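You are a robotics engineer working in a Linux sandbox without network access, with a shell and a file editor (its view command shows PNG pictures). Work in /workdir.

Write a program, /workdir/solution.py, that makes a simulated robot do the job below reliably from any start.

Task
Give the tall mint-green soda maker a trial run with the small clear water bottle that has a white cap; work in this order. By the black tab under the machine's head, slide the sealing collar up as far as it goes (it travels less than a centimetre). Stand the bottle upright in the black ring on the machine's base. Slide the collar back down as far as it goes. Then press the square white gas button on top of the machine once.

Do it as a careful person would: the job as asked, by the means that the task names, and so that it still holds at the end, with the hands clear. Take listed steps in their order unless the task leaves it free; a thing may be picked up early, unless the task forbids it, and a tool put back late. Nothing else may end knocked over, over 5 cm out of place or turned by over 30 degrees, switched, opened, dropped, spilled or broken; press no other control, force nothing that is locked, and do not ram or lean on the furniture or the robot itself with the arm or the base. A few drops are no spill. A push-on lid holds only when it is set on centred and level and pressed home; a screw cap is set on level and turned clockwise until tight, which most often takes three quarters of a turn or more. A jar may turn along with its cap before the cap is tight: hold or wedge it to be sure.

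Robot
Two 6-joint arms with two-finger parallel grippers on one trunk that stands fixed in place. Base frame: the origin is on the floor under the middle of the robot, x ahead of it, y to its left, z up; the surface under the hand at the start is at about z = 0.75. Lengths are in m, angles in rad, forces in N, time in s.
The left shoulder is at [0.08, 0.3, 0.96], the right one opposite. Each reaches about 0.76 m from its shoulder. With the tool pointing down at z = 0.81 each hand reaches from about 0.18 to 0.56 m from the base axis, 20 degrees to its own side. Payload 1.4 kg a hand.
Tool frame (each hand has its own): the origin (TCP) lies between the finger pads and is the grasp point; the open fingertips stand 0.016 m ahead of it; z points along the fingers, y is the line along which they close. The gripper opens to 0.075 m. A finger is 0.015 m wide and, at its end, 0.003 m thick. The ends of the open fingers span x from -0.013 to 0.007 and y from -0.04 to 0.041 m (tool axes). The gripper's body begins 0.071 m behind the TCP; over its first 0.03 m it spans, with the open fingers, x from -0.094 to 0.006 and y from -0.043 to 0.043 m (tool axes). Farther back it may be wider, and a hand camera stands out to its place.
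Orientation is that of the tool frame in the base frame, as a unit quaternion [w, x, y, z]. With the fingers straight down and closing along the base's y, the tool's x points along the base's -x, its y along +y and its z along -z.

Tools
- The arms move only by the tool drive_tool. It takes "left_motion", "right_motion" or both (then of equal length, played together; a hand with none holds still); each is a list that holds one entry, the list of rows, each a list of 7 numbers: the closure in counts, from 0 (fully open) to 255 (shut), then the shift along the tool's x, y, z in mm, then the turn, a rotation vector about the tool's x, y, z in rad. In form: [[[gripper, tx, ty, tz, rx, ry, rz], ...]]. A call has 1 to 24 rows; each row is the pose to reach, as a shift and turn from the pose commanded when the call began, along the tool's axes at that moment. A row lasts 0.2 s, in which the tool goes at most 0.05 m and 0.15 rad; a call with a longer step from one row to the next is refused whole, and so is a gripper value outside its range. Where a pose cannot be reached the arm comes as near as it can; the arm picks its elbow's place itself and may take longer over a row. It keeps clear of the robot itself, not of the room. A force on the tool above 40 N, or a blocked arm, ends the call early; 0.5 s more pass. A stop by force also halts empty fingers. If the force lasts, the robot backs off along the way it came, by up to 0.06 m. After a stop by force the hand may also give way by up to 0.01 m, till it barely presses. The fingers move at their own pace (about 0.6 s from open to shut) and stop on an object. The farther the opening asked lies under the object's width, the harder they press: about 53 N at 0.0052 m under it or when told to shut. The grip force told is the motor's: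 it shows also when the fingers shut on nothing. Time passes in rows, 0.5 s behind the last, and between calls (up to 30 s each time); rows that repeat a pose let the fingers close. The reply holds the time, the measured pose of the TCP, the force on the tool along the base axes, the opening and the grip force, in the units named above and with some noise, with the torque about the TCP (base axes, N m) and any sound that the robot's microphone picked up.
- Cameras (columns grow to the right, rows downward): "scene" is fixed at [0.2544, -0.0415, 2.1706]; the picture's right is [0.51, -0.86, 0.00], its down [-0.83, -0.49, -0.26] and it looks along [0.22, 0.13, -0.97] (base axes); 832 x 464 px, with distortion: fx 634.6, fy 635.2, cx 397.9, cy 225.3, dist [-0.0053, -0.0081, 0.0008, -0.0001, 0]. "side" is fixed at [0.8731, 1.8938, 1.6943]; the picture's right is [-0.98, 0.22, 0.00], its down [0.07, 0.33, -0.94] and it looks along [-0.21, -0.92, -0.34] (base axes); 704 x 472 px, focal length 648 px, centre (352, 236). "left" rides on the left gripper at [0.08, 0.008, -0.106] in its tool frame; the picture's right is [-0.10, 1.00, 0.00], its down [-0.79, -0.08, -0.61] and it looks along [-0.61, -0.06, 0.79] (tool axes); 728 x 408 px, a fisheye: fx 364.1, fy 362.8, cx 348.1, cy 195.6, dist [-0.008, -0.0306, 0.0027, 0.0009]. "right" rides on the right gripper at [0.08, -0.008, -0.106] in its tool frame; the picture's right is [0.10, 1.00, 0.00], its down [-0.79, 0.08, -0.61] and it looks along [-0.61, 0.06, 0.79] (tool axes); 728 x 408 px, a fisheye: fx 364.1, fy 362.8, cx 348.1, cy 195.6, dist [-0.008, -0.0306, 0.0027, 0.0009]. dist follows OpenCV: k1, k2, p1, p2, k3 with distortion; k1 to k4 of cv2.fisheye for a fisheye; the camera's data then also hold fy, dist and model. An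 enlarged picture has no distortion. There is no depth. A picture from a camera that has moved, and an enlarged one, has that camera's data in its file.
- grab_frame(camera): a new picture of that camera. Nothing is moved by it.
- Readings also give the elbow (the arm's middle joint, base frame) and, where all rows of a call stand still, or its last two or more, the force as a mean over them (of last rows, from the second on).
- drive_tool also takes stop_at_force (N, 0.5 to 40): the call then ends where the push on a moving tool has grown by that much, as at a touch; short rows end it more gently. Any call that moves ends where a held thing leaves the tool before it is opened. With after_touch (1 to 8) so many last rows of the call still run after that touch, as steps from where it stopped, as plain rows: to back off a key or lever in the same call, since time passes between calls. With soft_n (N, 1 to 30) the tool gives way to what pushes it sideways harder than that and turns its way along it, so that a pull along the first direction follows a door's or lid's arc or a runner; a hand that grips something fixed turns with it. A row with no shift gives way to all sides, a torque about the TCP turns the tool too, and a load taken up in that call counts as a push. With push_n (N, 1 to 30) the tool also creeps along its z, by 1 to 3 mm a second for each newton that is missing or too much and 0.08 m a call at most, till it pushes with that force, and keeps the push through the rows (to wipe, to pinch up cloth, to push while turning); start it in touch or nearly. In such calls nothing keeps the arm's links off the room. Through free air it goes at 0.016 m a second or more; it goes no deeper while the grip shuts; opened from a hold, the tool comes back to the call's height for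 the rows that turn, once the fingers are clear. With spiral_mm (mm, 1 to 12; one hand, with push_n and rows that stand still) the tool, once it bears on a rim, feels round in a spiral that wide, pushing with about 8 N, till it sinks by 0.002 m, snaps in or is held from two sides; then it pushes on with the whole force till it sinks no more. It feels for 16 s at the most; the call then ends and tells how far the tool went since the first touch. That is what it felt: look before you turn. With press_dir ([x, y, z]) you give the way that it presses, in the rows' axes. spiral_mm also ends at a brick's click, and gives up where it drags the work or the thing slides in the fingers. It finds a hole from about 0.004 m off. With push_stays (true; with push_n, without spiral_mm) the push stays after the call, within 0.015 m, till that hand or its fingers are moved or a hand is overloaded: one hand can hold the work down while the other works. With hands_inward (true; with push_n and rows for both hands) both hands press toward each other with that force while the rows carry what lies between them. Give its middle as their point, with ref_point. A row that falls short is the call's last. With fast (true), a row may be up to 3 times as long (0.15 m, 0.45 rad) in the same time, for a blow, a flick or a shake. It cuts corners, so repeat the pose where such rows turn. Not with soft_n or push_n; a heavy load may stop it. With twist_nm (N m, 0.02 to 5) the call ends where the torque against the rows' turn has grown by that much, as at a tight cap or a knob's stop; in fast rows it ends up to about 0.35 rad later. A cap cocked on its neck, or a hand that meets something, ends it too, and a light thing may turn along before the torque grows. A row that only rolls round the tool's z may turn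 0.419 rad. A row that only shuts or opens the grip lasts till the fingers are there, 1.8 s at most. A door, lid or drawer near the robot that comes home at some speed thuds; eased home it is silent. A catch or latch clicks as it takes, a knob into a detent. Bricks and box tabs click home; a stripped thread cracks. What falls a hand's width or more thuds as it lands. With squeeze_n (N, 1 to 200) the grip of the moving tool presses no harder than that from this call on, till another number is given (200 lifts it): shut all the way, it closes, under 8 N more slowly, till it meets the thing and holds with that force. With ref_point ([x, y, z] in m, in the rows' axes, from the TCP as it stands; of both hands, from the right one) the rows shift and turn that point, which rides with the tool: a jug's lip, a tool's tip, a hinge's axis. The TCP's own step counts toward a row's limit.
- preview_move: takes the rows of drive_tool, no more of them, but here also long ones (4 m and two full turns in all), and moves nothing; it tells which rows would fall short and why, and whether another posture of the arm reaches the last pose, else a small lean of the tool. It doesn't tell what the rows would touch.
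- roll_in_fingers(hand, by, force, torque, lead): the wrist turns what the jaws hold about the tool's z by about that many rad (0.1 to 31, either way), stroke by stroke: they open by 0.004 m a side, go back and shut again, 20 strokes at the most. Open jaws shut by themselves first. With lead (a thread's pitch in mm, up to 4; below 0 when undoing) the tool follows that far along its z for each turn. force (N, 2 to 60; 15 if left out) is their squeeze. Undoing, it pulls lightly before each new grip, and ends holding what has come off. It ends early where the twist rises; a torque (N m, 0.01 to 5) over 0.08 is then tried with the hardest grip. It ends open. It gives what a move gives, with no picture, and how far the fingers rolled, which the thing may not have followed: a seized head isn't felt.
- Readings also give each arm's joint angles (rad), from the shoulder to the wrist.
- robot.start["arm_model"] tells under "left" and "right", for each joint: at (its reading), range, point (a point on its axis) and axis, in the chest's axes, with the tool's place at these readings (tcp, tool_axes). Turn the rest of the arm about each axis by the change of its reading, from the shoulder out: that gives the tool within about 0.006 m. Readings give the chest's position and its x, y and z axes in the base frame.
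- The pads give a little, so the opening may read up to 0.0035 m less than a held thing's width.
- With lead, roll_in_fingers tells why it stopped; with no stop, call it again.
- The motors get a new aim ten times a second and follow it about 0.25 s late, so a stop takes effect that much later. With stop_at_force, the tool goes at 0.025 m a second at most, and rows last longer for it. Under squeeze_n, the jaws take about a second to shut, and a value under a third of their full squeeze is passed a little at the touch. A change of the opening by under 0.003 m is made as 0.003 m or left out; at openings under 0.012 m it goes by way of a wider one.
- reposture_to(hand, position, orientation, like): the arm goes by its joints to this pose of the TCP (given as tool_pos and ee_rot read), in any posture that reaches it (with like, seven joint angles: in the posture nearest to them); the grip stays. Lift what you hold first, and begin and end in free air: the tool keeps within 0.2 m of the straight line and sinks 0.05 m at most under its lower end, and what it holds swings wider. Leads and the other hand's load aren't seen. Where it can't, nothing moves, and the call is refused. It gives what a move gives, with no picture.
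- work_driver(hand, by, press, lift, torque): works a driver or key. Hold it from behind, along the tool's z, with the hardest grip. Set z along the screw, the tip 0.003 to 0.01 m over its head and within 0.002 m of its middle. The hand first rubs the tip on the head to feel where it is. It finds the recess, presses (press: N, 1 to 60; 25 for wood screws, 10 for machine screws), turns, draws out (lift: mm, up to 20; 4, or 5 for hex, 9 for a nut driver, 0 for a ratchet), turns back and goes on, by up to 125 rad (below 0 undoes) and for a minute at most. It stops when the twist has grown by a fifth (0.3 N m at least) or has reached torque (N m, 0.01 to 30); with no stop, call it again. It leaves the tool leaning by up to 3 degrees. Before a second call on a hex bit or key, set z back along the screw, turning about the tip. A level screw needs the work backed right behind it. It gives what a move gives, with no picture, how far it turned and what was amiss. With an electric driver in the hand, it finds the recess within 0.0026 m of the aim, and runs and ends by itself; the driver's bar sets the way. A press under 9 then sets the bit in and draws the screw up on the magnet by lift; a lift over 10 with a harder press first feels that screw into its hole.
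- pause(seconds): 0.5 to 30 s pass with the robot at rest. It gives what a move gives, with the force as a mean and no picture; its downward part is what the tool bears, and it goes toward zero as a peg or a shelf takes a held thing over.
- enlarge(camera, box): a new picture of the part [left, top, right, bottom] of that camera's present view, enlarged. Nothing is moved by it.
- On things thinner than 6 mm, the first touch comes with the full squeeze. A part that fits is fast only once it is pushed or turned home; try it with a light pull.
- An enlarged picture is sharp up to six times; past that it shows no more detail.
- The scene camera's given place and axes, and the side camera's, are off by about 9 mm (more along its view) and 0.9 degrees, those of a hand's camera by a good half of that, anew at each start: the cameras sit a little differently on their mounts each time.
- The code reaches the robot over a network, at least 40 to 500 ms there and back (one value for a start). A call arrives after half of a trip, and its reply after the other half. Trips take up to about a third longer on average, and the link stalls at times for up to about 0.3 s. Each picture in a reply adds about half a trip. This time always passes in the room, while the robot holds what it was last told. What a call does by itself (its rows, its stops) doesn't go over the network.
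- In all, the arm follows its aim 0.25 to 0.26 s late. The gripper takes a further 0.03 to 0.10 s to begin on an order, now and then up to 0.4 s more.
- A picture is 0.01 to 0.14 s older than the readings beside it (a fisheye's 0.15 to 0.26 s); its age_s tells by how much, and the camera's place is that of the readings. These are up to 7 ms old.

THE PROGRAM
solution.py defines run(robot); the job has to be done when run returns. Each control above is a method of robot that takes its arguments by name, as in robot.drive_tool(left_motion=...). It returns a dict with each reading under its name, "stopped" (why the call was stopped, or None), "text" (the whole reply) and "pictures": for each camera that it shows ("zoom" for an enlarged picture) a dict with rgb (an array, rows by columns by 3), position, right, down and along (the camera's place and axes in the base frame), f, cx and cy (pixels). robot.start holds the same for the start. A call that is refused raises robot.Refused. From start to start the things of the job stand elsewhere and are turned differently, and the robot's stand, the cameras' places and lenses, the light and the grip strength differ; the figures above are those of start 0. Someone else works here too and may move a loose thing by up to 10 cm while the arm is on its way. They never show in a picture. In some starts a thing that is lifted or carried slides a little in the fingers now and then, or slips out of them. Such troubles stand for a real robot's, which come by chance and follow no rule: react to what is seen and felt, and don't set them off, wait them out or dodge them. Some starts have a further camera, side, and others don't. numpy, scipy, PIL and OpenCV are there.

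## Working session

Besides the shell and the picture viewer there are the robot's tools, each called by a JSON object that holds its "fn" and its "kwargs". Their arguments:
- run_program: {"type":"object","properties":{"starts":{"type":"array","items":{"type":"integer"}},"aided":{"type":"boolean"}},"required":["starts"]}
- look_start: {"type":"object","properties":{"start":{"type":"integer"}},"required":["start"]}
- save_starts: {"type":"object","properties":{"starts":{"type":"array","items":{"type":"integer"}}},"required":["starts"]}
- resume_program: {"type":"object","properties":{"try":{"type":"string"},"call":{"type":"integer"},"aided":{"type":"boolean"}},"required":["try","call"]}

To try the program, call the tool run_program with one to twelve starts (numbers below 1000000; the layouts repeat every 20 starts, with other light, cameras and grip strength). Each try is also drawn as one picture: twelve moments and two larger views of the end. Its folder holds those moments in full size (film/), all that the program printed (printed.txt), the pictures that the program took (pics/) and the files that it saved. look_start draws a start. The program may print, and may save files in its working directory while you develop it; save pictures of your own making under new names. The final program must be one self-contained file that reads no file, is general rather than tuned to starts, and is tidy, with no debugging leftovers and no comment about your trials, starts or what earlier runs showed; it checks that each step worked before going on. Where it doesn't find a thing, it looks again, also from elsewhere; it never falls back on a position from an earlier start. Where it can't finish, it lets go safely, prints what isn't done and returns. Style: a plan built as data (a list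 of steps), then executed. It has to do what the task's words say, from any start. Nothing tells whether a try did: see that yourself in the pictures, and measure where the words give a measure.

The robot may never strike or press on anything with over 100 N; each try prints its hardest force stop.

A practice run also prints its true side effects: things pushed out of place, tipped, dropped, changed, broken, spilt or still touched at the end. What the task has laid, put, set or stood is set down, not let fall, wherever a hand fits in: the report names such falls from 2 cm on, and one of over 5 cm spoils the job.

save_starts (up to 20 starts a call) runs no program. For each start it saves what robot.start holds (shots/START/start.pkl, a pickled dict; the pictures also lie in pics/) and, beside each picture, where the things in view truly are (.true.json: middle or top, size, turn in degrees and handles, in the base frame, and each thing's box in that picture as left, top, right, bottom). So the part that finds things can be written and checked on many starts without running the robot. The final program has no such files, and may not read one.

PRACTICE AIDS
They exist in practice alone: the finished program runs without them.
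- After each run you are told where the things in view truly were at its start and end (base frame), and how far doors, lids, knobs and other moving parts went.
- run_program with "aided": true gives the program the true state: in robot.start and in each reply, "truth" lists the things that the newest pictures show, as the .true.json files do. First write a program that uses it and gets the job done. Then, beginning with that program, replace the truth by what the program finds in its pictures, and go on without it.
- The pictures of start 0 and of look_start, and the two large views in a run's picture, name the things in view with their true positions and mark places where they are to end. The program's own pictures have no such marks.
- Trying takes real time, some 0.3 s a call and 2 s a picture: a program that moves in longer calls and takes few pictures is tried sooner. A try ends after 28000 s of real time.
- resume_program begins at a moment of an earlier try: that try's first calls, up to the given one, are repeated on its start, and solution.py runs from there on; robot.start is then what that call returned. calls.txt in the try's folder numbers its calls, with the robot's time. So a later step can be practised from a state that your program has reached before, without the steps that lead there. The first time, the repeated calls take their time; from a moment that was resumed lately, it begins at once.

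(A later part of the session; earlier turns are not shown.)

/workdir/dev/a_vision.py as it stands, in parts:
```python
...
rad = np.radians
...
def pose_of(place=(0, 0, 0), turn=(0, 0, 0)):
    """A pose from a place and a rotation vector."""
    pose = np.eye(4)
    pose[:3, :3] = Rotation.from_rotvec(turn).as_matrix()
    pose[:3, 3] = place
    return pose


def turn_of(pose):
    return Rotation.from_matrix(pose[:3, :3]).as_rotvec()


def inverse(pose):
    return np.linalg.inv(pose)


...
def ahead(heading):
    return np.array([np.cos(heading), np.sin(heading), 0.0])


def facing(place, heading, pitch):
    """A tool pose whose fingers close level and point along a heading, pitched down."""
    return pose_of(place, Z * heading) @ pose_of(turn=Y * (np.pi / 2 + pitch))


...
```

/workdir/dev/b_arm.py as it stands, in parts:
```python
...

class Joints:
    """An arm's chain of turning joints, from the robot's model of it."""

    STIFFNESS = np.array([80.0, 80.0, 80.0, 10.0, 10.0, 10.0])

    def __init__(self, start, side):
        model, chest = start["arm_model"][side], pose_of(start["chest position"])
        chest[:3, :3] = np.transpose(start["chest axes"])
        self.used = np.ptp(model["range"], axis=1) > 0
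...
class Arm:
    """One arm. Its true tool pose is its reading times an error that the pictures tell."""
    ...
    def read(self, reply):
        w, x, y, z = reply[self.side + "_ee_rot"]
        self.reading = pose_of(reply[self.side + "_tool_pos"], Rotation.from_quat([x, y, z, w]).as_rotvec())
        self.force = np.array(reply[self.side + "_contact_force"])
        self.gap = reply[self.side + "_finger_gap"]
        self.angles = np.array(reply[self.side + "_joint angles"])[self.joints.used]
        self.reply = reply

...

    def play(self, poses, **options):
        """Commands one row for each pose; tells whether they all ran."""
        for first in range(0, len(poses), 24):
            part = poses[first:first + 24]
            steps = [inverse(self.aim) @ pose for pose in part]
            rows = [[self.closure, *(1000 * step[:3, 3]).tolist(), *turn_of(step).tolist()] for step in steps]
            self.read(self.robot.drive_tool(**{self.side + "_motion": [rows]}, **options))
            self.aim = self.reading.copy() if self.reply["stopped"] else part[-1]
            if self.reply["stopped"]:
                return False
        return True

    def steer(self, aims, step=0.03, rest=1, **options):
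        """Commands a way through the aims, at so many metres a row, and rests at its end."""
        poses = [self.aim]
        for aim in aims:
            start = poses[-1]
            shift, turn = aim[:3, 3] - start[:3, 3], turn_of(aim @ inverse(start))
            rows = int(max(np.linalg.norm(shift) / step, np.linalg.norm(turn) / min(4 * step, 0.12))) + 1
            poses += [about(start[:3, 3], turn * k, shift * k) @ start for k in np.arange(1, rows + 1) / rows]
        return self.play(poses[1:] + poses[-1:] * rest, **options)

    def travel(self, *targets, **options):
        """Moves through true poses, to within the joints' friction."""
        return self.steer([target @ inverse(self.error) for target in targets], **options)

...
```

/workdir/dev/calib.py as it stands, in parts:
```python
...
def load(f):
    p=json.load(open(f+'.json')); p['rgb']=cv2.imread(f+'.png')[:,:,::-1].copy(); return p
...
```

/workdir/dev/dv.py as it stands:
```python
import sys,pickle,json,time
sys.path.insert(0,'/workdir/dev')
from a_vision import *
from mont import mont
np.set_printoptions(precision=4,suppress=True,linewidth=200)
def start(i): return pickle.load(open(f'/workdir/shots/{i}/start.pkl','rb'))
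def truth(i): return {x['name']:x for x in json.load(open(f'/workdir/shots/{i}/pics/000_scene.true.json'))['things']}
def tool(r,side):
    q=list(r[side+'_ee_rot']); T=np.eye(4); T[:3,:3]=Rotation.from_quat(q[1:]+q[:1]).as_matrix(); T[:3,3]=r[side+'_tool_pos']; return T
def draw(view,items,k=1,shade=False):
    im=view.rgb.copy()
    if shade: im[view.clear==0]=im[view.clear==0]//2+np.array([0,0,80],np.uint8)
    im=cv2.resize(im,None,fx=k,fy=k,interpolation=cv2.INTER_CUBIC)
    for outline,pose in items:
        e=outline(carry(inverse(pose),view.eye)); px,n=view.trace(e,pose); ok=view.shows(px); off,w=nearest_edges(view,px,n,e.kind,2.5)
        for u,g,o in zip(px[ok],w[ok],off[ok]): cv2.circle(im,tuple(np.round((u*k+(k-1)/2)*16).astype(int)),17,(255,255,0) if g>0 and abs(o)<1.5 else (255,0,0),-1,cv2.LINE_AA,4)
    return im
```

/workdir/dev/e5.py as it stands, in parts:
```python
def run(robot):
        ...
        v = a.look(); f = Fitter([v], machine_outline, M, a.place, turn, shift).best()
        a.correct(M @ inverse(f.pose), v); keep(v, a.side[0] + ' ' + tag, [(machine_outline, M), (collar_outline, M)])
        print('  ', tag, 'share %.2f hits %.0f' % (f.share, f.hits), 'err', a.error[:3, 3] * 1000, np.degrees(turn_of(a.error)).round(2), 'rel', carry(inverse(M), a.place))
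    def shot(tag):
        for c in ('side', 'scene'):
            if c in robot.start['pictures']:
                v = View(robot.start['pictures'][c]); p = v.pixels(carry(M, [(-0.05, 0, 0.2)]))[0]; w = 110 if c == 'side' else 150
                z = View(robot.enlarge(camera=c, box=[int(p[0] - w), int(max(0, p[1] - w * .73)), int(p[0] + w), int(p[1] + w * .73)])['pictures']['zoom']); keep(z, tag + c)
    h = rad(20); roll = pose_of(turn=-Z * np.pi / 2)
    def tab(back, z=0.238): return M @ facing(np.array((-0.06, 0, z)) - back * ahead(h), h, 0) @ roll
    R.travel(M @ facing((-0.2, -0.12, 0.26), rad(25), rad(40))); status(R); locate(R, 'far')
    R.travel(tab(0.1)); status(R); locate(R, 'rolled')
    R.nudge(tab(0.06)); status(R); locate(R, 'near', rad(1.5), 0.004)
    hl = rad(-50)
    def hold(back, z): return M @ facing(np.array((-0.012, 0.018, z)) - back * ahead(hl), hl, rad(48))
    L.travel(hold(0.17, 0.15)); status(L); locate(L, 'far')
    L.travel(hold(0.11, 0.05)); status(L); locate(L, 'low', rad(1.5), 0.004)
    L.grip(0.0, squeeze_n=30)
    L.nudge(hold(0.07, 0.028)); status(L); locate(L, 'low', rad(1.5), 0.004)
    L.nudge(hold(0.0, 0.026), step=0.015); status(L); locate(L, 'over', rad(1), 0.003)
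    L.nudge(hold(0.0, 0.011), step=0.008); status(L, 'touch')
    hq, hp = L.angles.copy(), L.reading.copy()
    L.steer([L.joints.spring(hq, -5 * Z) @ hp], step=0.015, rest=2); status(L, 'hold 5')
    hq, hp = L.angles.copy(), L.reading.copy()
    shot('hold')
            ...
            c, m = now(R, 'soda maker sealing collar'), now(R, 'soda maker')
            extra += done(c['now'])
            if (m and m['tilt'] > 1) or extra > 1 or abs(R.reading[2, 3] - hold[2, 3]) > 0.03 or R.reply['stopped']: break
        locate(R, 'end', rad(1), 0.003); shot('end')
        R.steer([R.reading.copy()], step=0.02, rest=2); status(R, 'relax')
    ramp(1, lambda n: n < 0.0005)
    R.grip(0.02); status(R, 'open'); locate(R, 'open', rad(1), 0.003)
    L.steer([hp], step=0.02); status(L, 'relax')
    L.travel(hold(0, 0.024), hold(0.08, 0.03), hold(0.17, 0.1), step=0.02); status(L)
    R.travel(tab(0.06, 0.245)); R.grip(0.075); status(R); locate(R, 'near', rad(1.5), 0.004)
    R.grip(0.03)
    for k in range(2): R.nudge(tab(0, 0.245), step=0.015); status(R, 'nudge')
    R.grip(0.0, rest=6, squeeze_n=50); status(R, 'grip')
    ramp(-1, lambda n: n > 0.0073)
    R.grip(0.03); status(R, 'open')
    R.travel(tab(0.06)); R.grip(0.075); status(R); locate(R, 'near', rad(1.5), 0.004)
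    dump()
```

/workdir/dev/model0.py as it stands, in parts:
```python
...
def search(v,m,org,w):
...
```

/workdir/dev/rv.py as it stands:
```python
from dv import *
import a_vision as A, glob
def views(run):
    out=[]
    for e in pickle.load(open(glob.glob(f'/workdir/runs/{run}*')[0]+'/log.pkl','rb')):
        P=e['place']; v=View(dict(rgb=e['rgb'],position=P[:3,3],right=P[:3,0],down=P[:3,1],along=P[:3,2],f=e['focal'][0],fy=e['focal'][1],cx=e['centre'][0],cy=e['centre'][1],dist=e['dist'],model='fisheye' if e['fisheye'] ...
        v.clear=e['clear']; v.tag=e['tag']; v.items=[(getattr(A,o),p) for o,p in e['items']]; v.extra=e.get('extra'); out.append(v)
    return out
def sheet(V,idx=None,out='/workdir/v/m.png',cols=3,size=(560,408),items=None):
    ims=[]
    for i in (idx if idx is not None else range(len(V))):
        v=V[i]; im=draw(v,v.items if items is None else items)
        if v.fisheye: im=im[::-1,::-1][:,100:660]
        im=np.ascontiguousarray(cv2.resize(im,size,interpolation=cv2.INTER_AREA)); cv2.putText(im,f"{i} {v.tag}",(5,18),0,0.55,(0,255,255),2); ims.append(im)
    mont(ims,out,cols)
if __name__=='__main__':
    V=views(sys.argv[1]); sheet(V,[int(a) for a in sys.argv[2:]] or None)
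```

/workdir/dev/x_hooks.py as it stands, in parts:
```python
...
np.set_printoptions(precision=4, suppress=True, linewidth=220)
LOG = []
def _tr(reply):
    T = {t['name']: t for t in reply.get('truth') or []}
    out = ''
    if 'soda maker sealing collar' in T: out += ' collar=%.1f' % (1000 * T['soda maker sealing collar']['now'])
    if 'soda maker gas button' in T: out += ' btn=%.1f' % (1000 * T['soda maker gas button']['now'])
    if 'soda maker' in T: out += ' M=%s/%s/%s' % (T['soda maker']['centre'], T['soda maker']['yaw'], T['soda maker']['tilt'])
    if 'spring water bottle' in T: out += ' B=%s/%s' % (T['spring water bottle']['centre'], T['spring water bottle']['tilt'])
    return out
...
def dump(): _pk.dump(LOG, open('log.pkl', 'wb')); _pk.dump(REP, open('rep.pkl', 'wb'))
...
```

{"fn": "run_program", "kwargs": {"starts": [0], "aided": true}}

```text
start 0: the program ran to its end; ended at 68 s after 52 calls; force stops 0; side effects: soda maker was pushed out of place; soda maker is still touched; picture: runs/008_start0/film.png
truly, at the start (base frame, m): soda maker sealing collar middle [0.586, 0.13, 1.002], slid to 0.0075 (shut 0.0, open 0.008); spring water bottle middle [0.606, -0.01, 0.85], turned -125.0 degrees; soda maker stand top [0.6, 0.13, 0.764], turned -90.0 degrees; soda maker gas button middle [0.61, 0.13, 1.088], slid to -0.0 (shut 0.0, open 0.004); red napkin middle [0.45, -0.35, 0.752], its own corners [[0.526, -0.427, 0.751], [0.527, -0.42, 0.752], [0.521, -0.422, 0.753], [0.52, -0.423, 0.754]], 26% lying open; red napkin middle [0.449, 0.551, 0.75], its own corners [[0.605, 0.393, 0.751], [0.607, 0.694, 0.755], [0.303, 0.703, 0.751], [0.301, 0.401, 0.751]], 100% lying open; soda maker middle [0.65, 0.13, 0.922], turned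 -90.0 degrees; chewable vitamin tablet middle [0.72, 0.372, 0.757], turned 90.0 degrees; chewable vitamin tablet middle [0.72, 0.4, 0.757], turned 90.0 degrees; little tablet dish middle [0.72, 0.4, 0.756], turned 90.0 degrees; chewable vitamin tablet middle [0.72, 0.428, 0.757], turned 90.0 degrees; sunday pill box lid middle [0.713, 0.536, 0.778], turned to -0.0 degrees (shut 0.0, open 110.0); saturday pill box lid middle [0.713, 0.574, 0.778], turned to -0.0 degrees (shut 0.0, open 110.0)
truly, at the end (base frame, m): soda maker sealing collar middle [0.425, 0.073, 1.002], slid to 0.0075 (shut 0.0, open 0.008); spring water bottle middle [0.606, -0.01, 0.85], turned -125.0 degrees; soda maker stand top [0.439, 0.074, 0.764], turned -88.0 degrees; soda maker gas button middle [0.449, 0.074, 1.089], slid to -0.0 (shut 0.0, open 0.004); soda maker middle [0.489, 0.076, 0.922], turned -88.0 degrees; chewable vitamin tablet middle [0.72, 0.372, 0.757], turned 90.0 degrees; chewable vitamin tablet middle [0.72, 0.4, 0.757], turned 90.0 degrees; little tablet dish middle [0.72, 0.4, 0.756], turned 90.0 degrees; red napkin middle [0.449, 0.551, 0.75], its own corners [[0.605, 0.393, 0.751], [0.607, 0.694, 0.755], [0.303, 0.703, 0.751], [0.301, 0.401, 0.751]], 100% lying open; chewable vitamin tablet middle [0.72, 0.428, 0.757], turned 90.0 degrees; sunday pill box lid middle [0.713, 0.536, 0.778], turned to -0.0 degrees (shut 0.0, open 110.0); saturday pill box lid middle [0.713, 0.574, 0.778], turned to -0.0 degrees (shut 0.0, open 110.0); friday pill box lid middle [0.713, 0.612, 0.778], turned to -0.0 degrees (shut 0.0, open 110.0)
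truly, parts that move: soda maker sealing collar slides from 0 (shut) to 8 (open) mm: 7.5 at the start, 7.5 to 7.5 on the way, 7.5 at the end; soda maker gas button slides from 0 (shut) to 4 (open) mm: -0 at the start, -0 to -0 on the way, -0 at the end; sunday pill box lid turns from 0 (shut) to 110 (open) degrees: -0 at the start, -0 to -0 on the way, -0 at the end; saturday pill box lid turns from 0 (shut) to 110 (open) degrees: -0 at the start, -0 to -0 on the way, -0 at the end; radio volume knob turns from 0 (shut) to 270 (open) degrees: 0 at the start, 0 to 0 on the way, 0 at the end; friday pill box lid turns from 0 (shut) to 110 (open) degrees: -0 at the start, -0 to -0 on the way, -0 at the end; radio tuning knob turns from 0 (shut) to 270 (open) degrees: 0 at the start, 0 to 0 on the way, 0 at the end
.85 1.08 6.65] rel [-0.2856 -0.0782  0.2751]
l relax t=42.1 p=[0.5914 0.1468 0.7803] lag=[ 0.5 -0.4  1.4] [-0.1 -0.2  0. ] F=[-1.7  0.1  0.2] gap=0.0 gf=29.9 collar=7.5 btn=-0.0 M=[0.65, 0.129, 0.922]/-90.0/0 B=[0.606, -0.01, 0.85]/0  
l  t=45.3 p=[0.4811 0.2784 0.8602] lag=[ 2.4  0.2 -3.8] [0.1 0.  0.3] F=[ 4.2 -0.9 -1.8] gap=0.0 gf=30.0 collar=7.5 btn=-0.0 M=[0.65, 0.129, 0.922]/-90.0/0 B=[0.606, -0.01, 0.85]/0  
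r  t=48.6 p=[0.3906 0.0781 1.0075] lag=[-92.7 -31.8  -1.3] [-1.  -1.2 -1. ] F=[-3.1 -3.4  1.4] gap=0.0748 gf=0.1 collar=7.5 btn=-0.0 M=[0.65, 0.129, 0.922]/-90.0/0 B=[0.606, -0.01, 0.85]/0  
   near share 0.84 hits 192 err [ -0.7144 -10.5121 -16.0644] [2.08 0.4  6.28] rel [-0.2111 -0.0505  0.2439]
r nudge t=53.4 p=[0.5388 0.1264 1.016 ] lag=[-94.  -35.3   5.5] [-0.9 -1.7 -1.2] F=[-3.9 -3.7  0.6] gap=0.0299 gf=0.3 collar=7.5 btn=-0.0 M=[0.65, 0.129, 0.922]/-90.0/0 B=[0.606, -0.01, 0.85]/0  
r nudge t=54.4 p=[0.5414 0.1308 1.0105] lag=[-92.7 -34.4   6.9] [-0.7 -1.4 -1. ] F=[-6.1 -6.9  0.4] gap=0.0299 gf=0.1 collar=7.5 btn=-0.0 M=[0.65, 0.129, 0.922]/-90.0/0 B=[0.606, -0.01, 0.85]/0  
r grip t=56.5 p=[0.5418 0.1307 1.0051] lag=[-92.5 -34.6   1.3] [-1.2 -0.7 -0.9] F=[-3.4 -2.9  1. ] gap=0.0055 gf=52.8 collar=7.5 btn=-0.0 M=[0.65, 0.129, 0.922]/-90.0/0 B=[0.606, -0.01, 0.85]/0  
r push -3.0 t=59.1 p=[0.461 0.101 1.004] lag=[-78.9 -27.5  32. ] [ 4.  -4.5  0.9] F=[8.3 4.2 2.7] gap=0.0055 gf=53.2 collar=7.5 btn=-0.0 M=[0.572, 0.101, 0.922]/-88.0/0 B=[0.606, -0.01, 0.85]/0  
r push -6.0 t=60.7 p=[0.4612 0.1013 1.0033] lag=[-75.5 -23.5  63.9] [ 7.6 -8.1  0.9] F=[7.6 4.5 8.6] gap=0.0055 gf=52.9 collar=7.5 btn=-0.0 M=[0.572, 0.101, 0.922]/-88.0/0 B=[0.606, -0.01, 0.85]/0  
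   end share 0.09 hits 21 err [ -3.1026 -12.6965 -17.0825] [ 2.35 -0.56  6.91] rel [-0.1408 -0.0265  0.2411]
r relax t=63.8 p=[0.3766 0.0754 1.0065] lag=[-82.4 -27.9   1.8] [ 0.4 -1.1  0.3] F=[8.7 5.5 0. ] gap=0.0058 gf=52.9 collar=7.5 btn=-0.0 M=[0.489, 0.076, 0.922]/-88.0/0 B=[0.606, -0.01, 0.85]/0  
r open t=65.2 p=[0.3699 0.0745 1.0052] lag=[-89.1 -29.2   0.4] [-0.1 -1.  -0.7] F=[ 2.5  2.5 -0.2] gap=0.0296 gf=0.1 collar=7.5 btn=-0.0 M=[0.489, 0.076, 0.922]/-88.0/0 B=[0.606, -0.01, 0.85]/0  
r  t=67.9 p=[0.3902 0.075  0.9888] lag=[-93.5 -35.3 -13.3] [-2.8  0.3 -0.7] F=[-2.8 -3.4 -1. ] gap=0.0748 gf=0.1 collar=7.5 btn=-0.0 M=[0.489, 0.076, 0.922]/-88.0/0 B=[0.606, -0.01, 0.85]/0  
   near share 0.09 hits 23 err [ -0.3976 -10.7078 -14.9233] [1.71 1.66 6.37] rel [-0.2071 -0.0571  0.2233]
```

```bash
cd /workdir/dev; cut -c1-150 ../runs/008_start0/printed.txt | sed -n 1,32p; python - <<'E'
import pickle
for e in pickle.load(open('/workdir/runs/008_start0/rep.pkl','rb')):
    r=e['reply']; ex=[l for l in r['text'].split('\n') if not l.startswith(('left_','right_','chest','time_s'))]
    print(e['side'],e['tag'],r[e['side']+'_joint angles'],r['stopped'],ex,[k for k in r if not k.startswith(('left_','right_','chest','time_s'))])
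E
python rv.py 008
```

```text
r  t=3.4 p=[0.3973 0.0059 1.0222] lag=[-2.7 -4.1 -1.8] [ 0.   0.6 -0.2] F=[-1.9 -2.2 -0.6] gap=0.0751 gf=0.1 collar=7.5 btn=-0.0 M=[0.65, 0.13, 0.922]
   far share 0.70 hits 136 err [ -5.7872   8.1329 -13.1579] [-1.56 -3.02  4.82] rel [-0.2118 -0.1191  0.2714]
r  t=7.7 p=[0.4436 0.0964 1.0089] lag=[-2.5  0.5  6.9] [ 0.7 -0.3 -0. ] F=[0.3 0.8 2.1] gap=0.0751 gf=0.0 collar=7.5 btn=-0.0 M=[0.65, 0.13, 0.922]/-9
   rolled share 0.83 hits 215 err [  1.5421 -10.5816 -16.1466] [2.19 0.1  6.18] rel [-0.1585 -0.0401  0.2638]
r  t=9.5 p=[0.4849 0.1061 1.0034] lag=[-2.4 -2.7  6.9] [ 0.2 -0.4 -0.4] F=[-3.2 -3.9  1.9] gap=0.0751 gf=0.0 collar=7.5 btn=-0.0 M=[0.65, 0.13, 0.922]
   near share 0.82 hits 204 err [  0.9772  -9.7253 -17.0972] [2.49 0.13 5.88] rel [-0.1164 -0.0236  0.2385]
l  t=12.6 p=[0.4784 0.2781 0.9111] lag=[-0.3 -0.1 -2.9] [0.3 0.5 0.3] F=[-3.3 -1.2 -1.3] gap=0.0751 gf=0.0 collar=7.5 btn=-0.0 M=[0.65, 0.13, 0.922]/-
   far share 0.83 hits 160 err [-1.8729 -0.9884 -4.0386] [-0.36 -1.38  0.64] rel [-0.1234  0.1484  0.1512]
l  t=14.9 p=[0.5116 0.2333 0.8157] lag=[-5.7  1.1  1.7] [-0.3  0.3 -0.2] F=[-4.   0.5  1.1] gap=0.0751 gf=0.0 collar=7.5 btn=-0.0 M=[0.65, 0.13, 0.922
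   low share 0.77 hits 120 err [ 0.3651  0.5921 -5.5573] [-0.34 -1.39  0.21] rel [-0.0887  0.1065  0.0504]
l  t=20.7 p=[0.5438 0.2023 0.7931] lag=[-3.1  1.8  2.6] [-0.3  0.  -0.1] F=[-5.2  1.7  2. ] gap=0.0 gf=29.6 collar=7.5 btn=-0.0 M=[0.65, 0.13, 0.922]/
   low share 0.76 hits 86 err [ 0.4605  1.3987 -4.6522] [-0.21 -1.2   0.35] rel [-0.0554  0.0723  0.028 ]
l  t=22.9 p=[0.5907 0.1496 0.7899] lag=[-0.5  3.4  2.1] [-0.   0.   0.3] F=[-3.9  1.3 -0.2] gap=0.0 gf=30.4 collar=7.5 btn=-0.0 M=[0.65, 0.129, 0.922]
   over share 0.72 hits 90 err [ 1.5643  2.9583 -4.2357] [-0.22 -1.1   0.48] rel [-0.0086  0.0209  0.0244]
l touch t=24.4 p=[0.5938 0.1457 0.7834] lag=[ 5.2  1.  10.1] [-0.1 -1.1  0. ] F=[-0.6  0.6  1.4] gap=0.0 gf=29.9 collar=7.5 btn=-0.0 M=[0.65, 0.129, 0
l hold 5 t=25.9 p=[0.5909 0.1472 0.7789] lag=[20.5 -6.5 24.8] [-1.8 -4.8 -0.5] F=[-3.7 -0.3  4. ] gap=0.0 gf=30.2 collar=7.5 btn=-0.0 M=[0.65, 0.129, 
   near share 0.70 hits 175 err [ -0.785   -9.5208 -16.9736] [2.69 0.43 6.  ] rel [-0.1165 -0.0213  0.238 ]
r nudge t=29.1 p=[0.4947 0.1135 1.0011] lag=[-47.6 -18.3   5.9] [-0.3 -1.  -0.6] F=[-6.3 -5.2  1.4] gap=0.036 gf=0.0 collar=7.5 btn=-0.0 M=[0.65, 0.12
r nudge t=30.0 p=[0.4947 0.1135 1.0012] lag=[-93.  -34.8   5.2] [-0.8 -1.6 -1.2] F=[-3.8 -4.   1.2] gap=0.036 gf=0.0 collar=7.5 btn=-0.0 M=[0.65, 0.12
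   at share 0.70 hits 174 err [ -0.9089  -9.2155 -16.6861] [2.69 0.57 6.  ] rel [-0.1053 -0.0164  0.2369]
r grip t=32.4 p=[0.4961 0.1142 1.0008] lag=[-91.8 -34.2   5.1] [-0.7 -1.5 -0.9] F=[-2.5 -2.5  1.5] gap=0.0 gf=40.6 collar=7.5 btn=-0.0 M=[0.65, 0.129,
r push 3.0 t=34.9 p=[0.4069 0.0847 1.0233] lag=[-89.  -29.8  -5.5] [-1.4 -0.8 -0.8] F=[ 2.6  3.7 -0.7] gap=0.0 gf=40.9 collar=7.5 btn=-0.0 M=[0.65, 0.
r push 6.0 t=36.3 p=[0.4037 0.0811 1.045 ] lag=[-91.1 -31.8 -12. ] [-1.9 -0.2 -1. ] F=[ 1.3 -0.3 -2.5] gap=0.0 gf=40.8 collar=7.5 btn=-0.0 M=[0.65, 0.
   end share 0.76 hits 193 err [  1.4002 -10.3558 -15.5855] [2.51 0.84 6.17] rel [-0.195  -0.0506  0.2822]
r relax t=39.1 p=[0.3142 0.0518 1.0391] lag=[-90.6 -27.9  -6.9] [-1.1 -1.1 -0.7] F=[ 2.5  3.2 -1.8] gap=0.0 gf=40.7 collar=7.5 btn=-0.0 M=[0.65, 0.129
r open t=40.5 p=[0.314  0.0511 1.0394] lag=[-90.8 -28.7  -6.6] [-1.3 -1.  -0.9] F=[ 0.4  2.  -2.1] gap=0.02 gf=0.0 collar=7.5 btn=-0.0 M=[0.65, 0.129,
   open share 0.78 hits 197 err [  1.1545  -9.9605 -15.0236] [1.85 1.08 6.65] rel [-0.2856 -0.0782  0.2751]
l relax t=42.1 p=[0.5914 0.1468 0.7803] lag=[ 0.5 -0.4  1.4] [-0.1 -0.2  0. ] F=[-1.7  0.1  0.2] gap=0.0 gf=29.9 collar=7.5 btn=-0.0 M=[0.65, 0.129, 0
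l  t=45.3 p=[0.4811 0.2784 0.8602] lag=[ 2.4  0.2 -3.8] [0.1 0.  0.3] F=[ 4.2 -0.9 -1.8] gap=0.0 gf=30.0 collar=7.5 btn=-0.0 M=[0.65, 0.129, 0.922]/-9
r  t=48.6 p=[0.3906 0.0781 1.0075] lag=[-92.7 -31.8  -1.3] [-1.  -1.2 -1. ] F=[-3.1 -3.4  1.4] gap=0.0748 gf=0.1 collar=7.5 btn=-0.0 M=[0.65, 0.129, 0
   near share 0.84 hits 192 err [ -0.7144 -10.5121 -16.0644] [2.08 0.4  6.28] rel [-0.2111 -0.0505  0.2439]
r nudge t=53.4 p=[0.5388 0.1264 1.016 ] lag=[-94.  -35.3   5.5] [-0.9 -1.7 -1.2] F=[-3.9 -3.7  0.6] gap=0.0299 gf=0.3 collar=7.5 btn=-0.0 M=[0.65, 0.1
right  [0.815, 0.138, 0.0, 1.703, 0.473, 1.854, 0.26] None ["right joints allow a turn about the tool's z of: [1.745, -2.269]"] ['stopped', 'text', "right joints allow a turn about the tool's z of", 'truth']
right  [1.044, 0.665, 0.0, 1.85, -0.997, 2.316, -1.679] None ["right joints allow a turn about the tool's z of: [3.665, -0.349]"] ['stopped', 'text', "right joints allow a turn about the tool's z of", 'truth']
right  [0.977, 0.77, 0.0, 1.686, -0.834, 2.206, -1.658] None ["right joints allow a turn about the tool's z of: [3.665, -0.349]"] ['stopped', 'text', "right joints allow a turn about the tool's z of", 'truth']
left  [-0.099, 0.304, 0.0, 1.833, 0.545, 0.991, -0.829] None ["left joints allow a turn about the tool's z of: [1.222, -2.967]"] ['stopped', 'text', "left joints allow a turn about the tool's z of", 'truth']
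left  [0.019, 0.592, 0.0, 1.847, 0.199, 1.047, -0.709] None ["left joints allow a turn about the tool's z of: [1.222, -2.793]"] ['stopped', 'text', "left joints allow a turn about the tool's z of", 'truth']
left  [0.098, 0.742, 0.0, 1.693, 0.166, 1.091, -0.641] None ["left joints allow a turn about the tool's z of: [1.396, -2.793]"] ['stopped', 'text', "left joints allow a turn about the tool's z of", 'truth']
left  [0.195, 0.915, 0.0, 1.384, 0.251, 1.152, -0.538] None ["left joints allow a turn about the tool's z of: [0.175, -2.618]"] ['stopped', 'text', "left joints allow a turn about the tool's z of", 'truth']
left touch [0.204, 0.927, 0.0, 1.395, 0.206, 1.15, -0.534] None ["left joints allow a turn about the tool's z of: [0.0, -2.618]"] ['stopped', 'text', "left joints allow a turn about the tool's z of", 'truth']
left hold 5 [0.202, 0.932, 0.0, 1.398, 0.216, 1.154, -0.534] None ["left joints allow a turn about the tool's z of: [0.0, -2.618]"] ['stopped', 'text', "left joints allow a turn about the tool's z of", 'truth']
right nudge [0.963, 0.806, 0.0, 1.623, -0.808, 2.19, -1.658] None ['right hand out of reach, approached as far as the arm can: row 2 (row 2: the arm would meet the other arm; short by 0.012 m and 0.0 rad)', "right joints allow a turn about the tool's z of: [3.665, -0.349]"] ['stopped', 'text', 'right hand out of reach, approached as far as the arm can', "right joints allow a turn about the tool's z of", 'truth']
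right nudge [0.963, 0.806, 0.0, 1.623, -0.808, 2.19, -1.658] None ['right hand out of reach, approached as far as the arm can: row 1 (row 1: the arm would meet the other arm; short by 0.012 m and 0.0 rad)', "right joints allow a turn about the tool's z of: [3.665, -0.349]"] ['stopped', 'text', 'right hand out of reach, approached as far as the arm can', "right joints allow a turn about the tool's z of", 'truth']
right grip [0.962, 0.806, 0.0, 1.623, -0.808, 2.182, -1.658] None ["right joints allow a turn about the tool's z of: [3.665, -0.349]"] ['stopped', 'text', "right joints allow a turn about the tool's z of", 'truth']
right push 3.0 [1.096, 0.599, 0.0, 1.995, -1.075, 2.33, -1.71] None ["right joints allow a turn about the tool's z of: [3.665, -0.349]"] ['stopped', 'text', "right joints allow a turn about the tool's z of", 'truth']
right push 6.0 [1.1, 0.574, 0.0, 1.998, -1.141, 2.337, -1.735] None ["right joints allow a turn about the tool's z of: [3.665, -0.175]"] ['stopped', 'text', "right joints allow a turn about the tool's z of", 'truth']
right relax [1.292, 0.466, 0.0, 2.279, -1.374, 2.532, -1.826] None ["right joints allow a turn about the tool's z of: [3.84, -0.175]"] ['stopped', 'text', "right joints allow a turn about the tool's z of", 'truth']
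right open [1.292, 0.463, 0.0, 2.279, -1.367, 2.538, -1.826] None ["right joints allow a turn about the tool's z of: [3.84, -0.175]"] ['stopped', 'text', "right joints allow a turn about the tool's z of", 'truth']
left relax [0.204, 0.93, 0.0, 1.396, 0.213, 1.152, -0.534] None ["left joints allow a turn about the tool's z of: [1.396, -2.618]"] ['stopped', 'text', "left joints allow a turn about the tool's z of", 'truth']
left  [-0.084, 0.398, 0.0, 1.927, 0.354, 1.007, -0.81] None ["left joints allow a turn about the tool's z of: [1.222, -2.967]"] ['stopped', 'text', "left joints allow a turn about the tool's z of", 'truth']
right  [1.129, 0.567, 0.0, 2.075, -1.047, 2.353, -1.693] None ["right joints allow a turn about the tool's z of: [3.665, -0.349]"] ['stopped', 'text', "right joints allow a turn about the tool's z of", 'truth']
right nudge [0.908, 0.902, 0.0, 1.388, -0.682, 2.126, -1.665] None ["right joints allow a turn about the tool's z of: [3.665, -0.349]"] ['stopped', 'text', "right joints allow a turn about the tool's z of", 'truth']
right nudge [0.908, 0.923, 0.0, 1.358, -0.665, 2.121, -1.651] None ["right joints allow a turn about the tool's z of: [3.665, -0.349]"] ['stopped', 'text', "right joints allow a turn about the tool's z of", 'truth']
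right grip [0.908, 0.929, 0.0, 1.358, -0.651, 2.121, -1.646] None ["right joints allow a turn about the tool's z of: [3.665, -0.349]"] ['stopped', 'text', "right joints allow a turn about the tool's z of", 'truth']
right push -3.0 [1.004, 0.702, 0.0, 1.813, -0.894, 2.199, -1.649] None ["right joints allow a turn about the tool's z of: [3.665, -0.349]"] ['stopped', 'text', "right joints allow a turn about the tool's z of", 'truth']
right push -6.0 [1.004, 0.702, 0.0, 1.813, -0.894, 2.199, -1.651] None ["right joints allow a turn about the tool's z of: [3.665, -0.349]"] ['stopped', 'text', "right joints allow a turn about the tool's z of", 'truth']
right relax [1.141, 0.534, 0.0, 2.143, -1.077, 2.33, -1.662] None ["right joints allow a turn about the tool's z of: [3.665, -0.349]"] ['stopped', 'text', "right joints allow a turn about the tool's z of", 'truth']
right open [1.159, 0.536, 0.0, 2.147, -1.077, 2.368, -1.665] None ["right joints allow a turn about the tool's z of: [3.665, -0.349]"] ['stopped', 'text', "right joints allow a turn about the tool's z of", 'truth']
right  [1.121, 0.595, 0.0, 2.087, -1.023, 2.368, -1.672] None ["right joints allow a turn about the tool's z of: [3.665, -0.349]"] ['stopped', 'text', "right joints allow a turn about the tool's z of", 'truth']
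```

View /workdir/runs/008_start0/film.png

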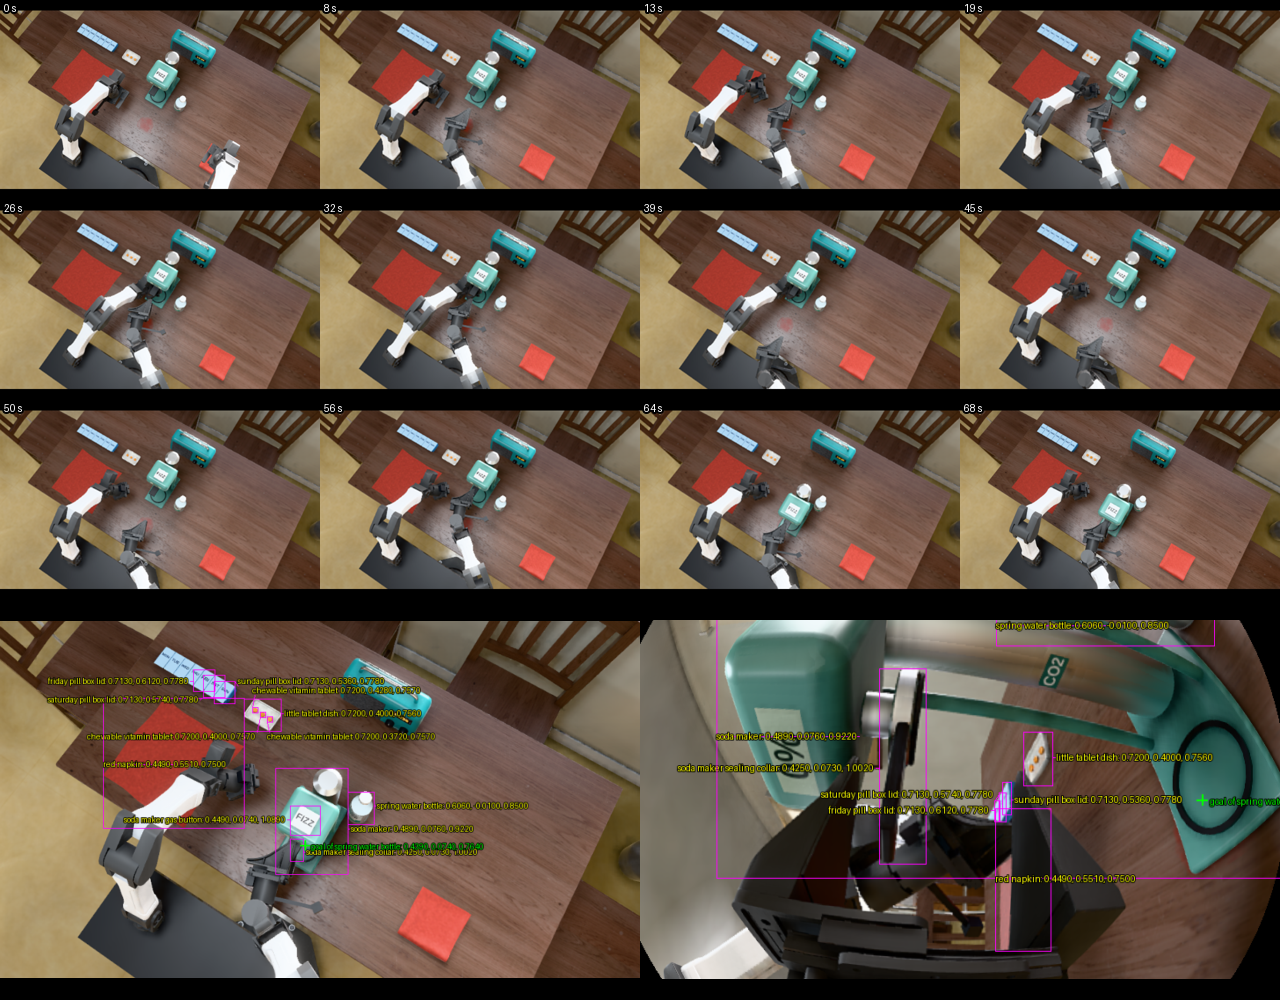

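```bash
cd /workdir/dev
cat > e6.py <<'E'
def run(robot):
    import re, itertools
    L, R = Arm(robot, 'left'), Arm(robot, 'right')
    def rows(a, poses): return [[[0, *(1000 * s[:3, 3]).tolist(), *turn_of(s).tolist()] for s in (inverse(a.aim) @ p for p in poses)]]
    first = True
    for m in ((.55, .03), (.65, .13)):
        M = pose_of((*m, .764))
        for (hl, pl, rl, at) in [(-50, 48, 0, (0, .025)), (-75, 42, 0, (0, .025)), (-75, 42, 0, (-.047, .047)), (-50, 30, 90, (0, .025)), (-75, 30, 90, (0, .025)), (-50, 30, -90, (0, .025)), (-75, 30, -90, (0, .025)), (-60, 25, 0, 'top')]:
            out = []
            for (hr, pr, rr) in [(20, 0, -90), (40, 0, -90), (55, 0, -90), (20, 0, 90), (40, 0, 90), (55, 0, 90), (0, 10, 0), (15, 10, 0)]:
                spot = np.array((0, .04, .33)) if at == 'top' else np.array((*at, .012))
                hold = lambda back, up: M @ facing(spot + Z * up - back * ahead(rad(hl)), rad(hl), rad(pl)) @ pose_of(turn=Z * rad(rl))
                tab = lambda back, d=0: M @ facing(np.array((-.06, 0, .238)) - back * ahead(rad(hr)) + d * np.array((0, .7, .7 if at == 'top' else -.7)), rad(hr), rad(pr)) @ pose_of(turn=Z * rad(rr))
                lp = [hold(.12, .05)] + [hold(0, 0)] * 10
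                rp = [tab(.14), tab(.14), tab(.05)] + [tab(0, d) for d in np.arange(8) * .01]
                try: r = robot.preview_move(left_motion=rows(L, lp), right_motion=rows(R, rp))
                except robot.Refused as e: out.append('ref'); print(e); continue
                bad = {k: v for k, v in r.items() if 'short' in k}
                if first and bad: print(r['text']); first = False
                txt = ''
                for k, v in bad.items():
                    g = re.search(r'row (\d+): ([^;]*);', str(v))
                    txt += k[0] + (str(int(g.group(1)) - 4) + ('o' if 'other arm' in g.group(2) else '?') if g else str(v)[:30])
                out.append(txt or 'ok')
            print(m, (hl, pl, rl, at), out)
E
cat a_vision.py b_arm.py x_hooks.py e6.py > ../solution.py
```

```text
(no output)
```

{"fn": "run_program", "kwargs": {"starts": [0]}}

```text
start 0: the program ran to its end; ended at 17 s after 128 calls; force stops 0; side effects: none; picture: runs/009_start0/film.png
truly, at the start (base frame, m): soda maker sealing collar middle [0.586, 0.13, 1.002], slid to 0.0075 (shut 0.0, open 0.008); spring water bottle middle [0.606, -0.01, 0.85], turned -125.0 degrees; soda maker stand top [0.6, 0.13, 0.764], turned -90.0 degrees; soda maker gas button middle [0.61, 0.13, 1.088], slid to -0.0 (shut 0.0, open 0.004); red napkin middle [0.45, -0.35, 0.752], its own corners [[0.526, -0.427, 0.751], [0.527, -0.42, 0.752], [0.521, -0.422, 0.753], [0.52, -0.423, 0.754]], 26% lying open; red napkin middle [0.449, 0.551, 0.75], its own corners [[0.605, 0.393, 0.751], [0.607, 0.694, 0.755], [0.303, 0.703, 0.751], [0.301, 0.401, 0.751]], 100% lying open; soda maker middle [0.65, 0.13, 0.922], turned -90.0 degrees; chewable vitamin tablet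 middle [0.72, 0.372, 0.757], turned 90.0 degrees; chewable vitamin tablet middle [0.72, 0.4, 0.757], turned 90.0 degrees; little tablet dish middle [0.72, 0.4, 0.756], turned 90.0 degrees; chewable vitamin tablet middle [0.72, 0.428, 0.757], turned 90.0 degrees; sunday pill box lid middle [0.713, 0.536, 0.778], turned to -0.0 degrees (shut 0.0, open 110.0); saturday pill box lid middle [0.713, 0.574, 0.778], turned to -0.0 degrees (shut 0.0, open 110.0)
truly, at the end (base frame, m): soda maker sealing collar middle [0.586, 0.13, 1.002], slid to 0.0075 (shut 0.0, open 0.008); spring water bottle middle [0.606, -0.01, 0.85], turned -125.0 degrees; soda maker stand top [0.6, 0.13, 0.764], turned -90.0 degrees; soda maker gas button middle [0.61, 0.13, 1.088], slid to -0.0 (shut 0.0, open 0.004); red napkin middle [0.45, -0.35, 0.752], its own corners [[0.526, -0.427, 0.751], [0.527, -0.42, 0.752], [0.521, -0.422, 0.753], [0.52, -0.423, 0.754]], 26% lying open; red napkin middle [0.449, 0.551, 0.75], its own corners [[0.605, 0.393, 0.751], [0.607, 0.694, 0.755], [0.303, 0.703, 0.751], [0.301, 0.401, 0.751]], 100% lying open; soda maker middle [0.65, 0.13, 0.922], turned -90.0 degrees; chewable vitamin tablet middle [0.72, 0.372, 0.757], turned 90.0 degrees; chewable vitamin tablet middle [0.72, 0.4, 0.757], turned 90.0 degrees; little tablet dish middle [0.72, 0.4, 0.756], turned 90.0 degrees; chewable vitamin tablet middle [0.72, 0.428, 0.757], turned 90.0 degrees; sunday pill box lid middle [0.713, 0.536, 0.778], turned to -0.0 degrees (shut 0.0, open 110.0); saturday pill box lid middle [0.713, 0.574, 0.778], turned to -0.0 degrees (shut 0.0, open 110.0)
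truly, parts that move: soda maker sealing collar slides from 0 (shut) to 8 (open) mm: 7.5 at the start, 7.5 to 7.5 on the way, 7.5 at the end; soda maker gas button slides from 0 (shut) to 4 (open) mm: -0 at the start, -0 to -0 on the way, -0 at the end; sunday pill box lid turns from 0 (shut) to 110 (open) degrees: -0 at the start, -0 to -0 on the way, -0 at the end; saturday pill box lid turns from 0 (shut) to 110 (open) degrees: -0 at the start, -0 to -0 on the way, -0 at the end
right hand would fall short: row 7, 8, 9, 10, 11 (row 7: the arm would meet the other arm; short by 0.012 m and 0.0 rad; another posture of the arm reaches the last pose)
(0.55, 0.03) (-50, 48, 0, (0, 0.025)) ['r3o', 'r6o', 'r6o', 'r6o', 'r6o', 'r6o', 'r0o', 'r2o']
(0.55, 0.03) (-75, 42, 0, (0, 0.025)) ['ok', 'ok', 'ok', 'ok', 'ok', 'ok', 'r5o', 'r5o']
(0.55, 0.03) (-75, 42, 0, (-0.047, 0.047)) ['r7o', 'ok', 'ok', 'ok', 'ok', 'ok', 'r6o', 'ok']
(0.55, 0.03) (-50, 30, 90, (0, 0.025)) ['r3o', 'r7o', 'ok', 'r7o', 'ok', 'ok', 'r7o', 'r7o']
(0.55, 0.03) (-75, 30, 90, (0, 0.025)) ['l-3?', 'l-3?', 'l-3?', 'l-3?', 'l-3?', 'l-3?', 'l-3?', 'l-3?']
(0.55, 0.03) (-50, 30, -90, (0, 0.025)) ['ok', 'ok', 'ok', 'ok', 'ok', 'ok', 'ok', 'ok']
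(0.55, 0.03) (-75, 30, -90, (0, 0.025)) ['ok', 'ok', 'ok', 'ok', 'ok', 'ok', 'ok', 'ok']
(0.55, 0.03) (-60, 25, 0, 'top') ['ok', 'ok', 'ok', 'ok', 'ok', 'ok', 'ok', 'ok']
(0.65, 0.13) (-50, 48, 0, (0, 0.025)) ['r1o', 'r5o', 'r6o', 'r6o', 'r6o', 'r6o', 'l-2or-1o', 'r0o']
(0.65, 0.13) (-75, 42, 0, (0, 0.025)) ['l-2?r5o', 'l-2?', 'l-2?', 'l-2?', 'l-2?', 'l-2?', 'l-2?r4o', 'l-2?']
(0.65, 0.13) (-75, 42, 0, (-0.047, 0.047)) ['r5o', 'ok', 'ok', 'ok', 'ok', 'ok', 'r5o', 'r7o']
(0.65, 0.13) (-50, 30, 90, (0, 0.025)) ['l-3?r3o', 'l-3?r5o', 'l-3?', 'l-3?r5o', 'l-3?', 'l-3?', 'l-3?r7?', 'l-3?r7o']
(0.65, 0.13) (-75, 30, 90, (0, 0.025)) ['l-3?', 'l-3?', 'l-3?', 'l-3?', 'l-3?', 'l-3?', 'l-3?r7?', 'l-3?']
(0.65, 0.13) (-50, 30, -90, (0, 0.025)) ['ok', 'ok', 'ok', 'ok', 'ok', 'ok', 'r6?', 'ok']
(0.65, 0.13) (-75, 30, -90, (0, 0.025)) ['l-3?', 'l-3?', 'l-3?', 'l-3?', 'l-3?', 'l-3?', 'l-3?r6?', 'l-3?']
(0.65, 0.13) (-60, 25, 0, 'top') ['l-3?', 'l-3?', 'l-3?', 'l-3?', 'l-3?', 'l-3?', 'l-3?r4?', 'l-3?']
```

```bash
cd /workdir/dev; python - <<'E'
s=open('b_arm.py').read()
a=s.index('    def play('); b=s.index('    def steer(')
s=s[:a]+'''    def play(self, poses, **options):
        """Commands one row for each pose, if the arm can follow them all."""
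        for first in range(0, len(poses), 24):
            part = poses[first:first + 24]
            steps = [inverse(self.aim) @ pose for pose in part]
            rows = [[self.closure, *(1000 * step[:3, 3]).tolist(), *turn_of(step).tolist()] for step in steps]
            motion = {self.side + "_motion": [rows]}
            if "would fall short" in self.robot.preview_move(**motion)["text"]:
                raise Trouble(f"the {self.side} arm can't reach there")
            self.read(self.robot.drive_tool(**motion, **options))
            if self.reply["stopped"] or "out of reach" in self.reply["text"]:
                self.aim = self.reading.copy()
                raise Trouble(f"the {self.side} arm was stopped on its way ({self.reply['stopped']})")
            self.aim = part[-1]

'''+s[b:]
s=s.replace('''class Joints:''','''class Trouble(Exception):
    """A step did not go as it should."""


class Joints:''')
s=s.replace("return self.play(","self.play(").replace("return self.steer(","self.steer(")
open('b_arm.py','w').write(s)
s=open('e5.py').read()
s=s.replace("h = rad(20)","h = rad(25)")
s=s.replace("return M @ facing(np.array((-0.012, 0.018, z)) - back * ahead(hl), hl, rad(48))","return M @ facing(np.array((-0.012, 0.02, z)) - back * ahead(hl), hl, rad(33)) @ roll")
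s=s.replace("L.travel(hold(0.17, 0.15))","L.travel(hold(0.15, 0.13))").replace("L.travel(hold(0.11, 0.05))","L.travel(hold(0.10, 0.06))").replace("hold(0.17, 0.1)","hold(0.14, 0.1)")
s=s.replace("def run(robot):","def run(robot):\n    try: run2(robot)\n    except Trouble as e: print('TROUBLE', e)\n    finally: dump()\ndef run2(robot):")
open('e5.py','w').write(s)
s=open('x_hooks.py').read()
s=s.replace("B=%s/%s' % (T['spring water bottle']['centre'], T['spring water bottle']['tilt'])","B=%s/%s' % (T['spring water bottle']['centre'], T['spring water bottle']['tilt']) if SHOWB else ''").replace("LOG = []","LOG = []; SHOWB = False")
open('x_hooks.py','w').write(s)
E
cat a_vision.py b_arm.py x_hooks.py e5.py > ../solution.py
```

```text
(no output)
```

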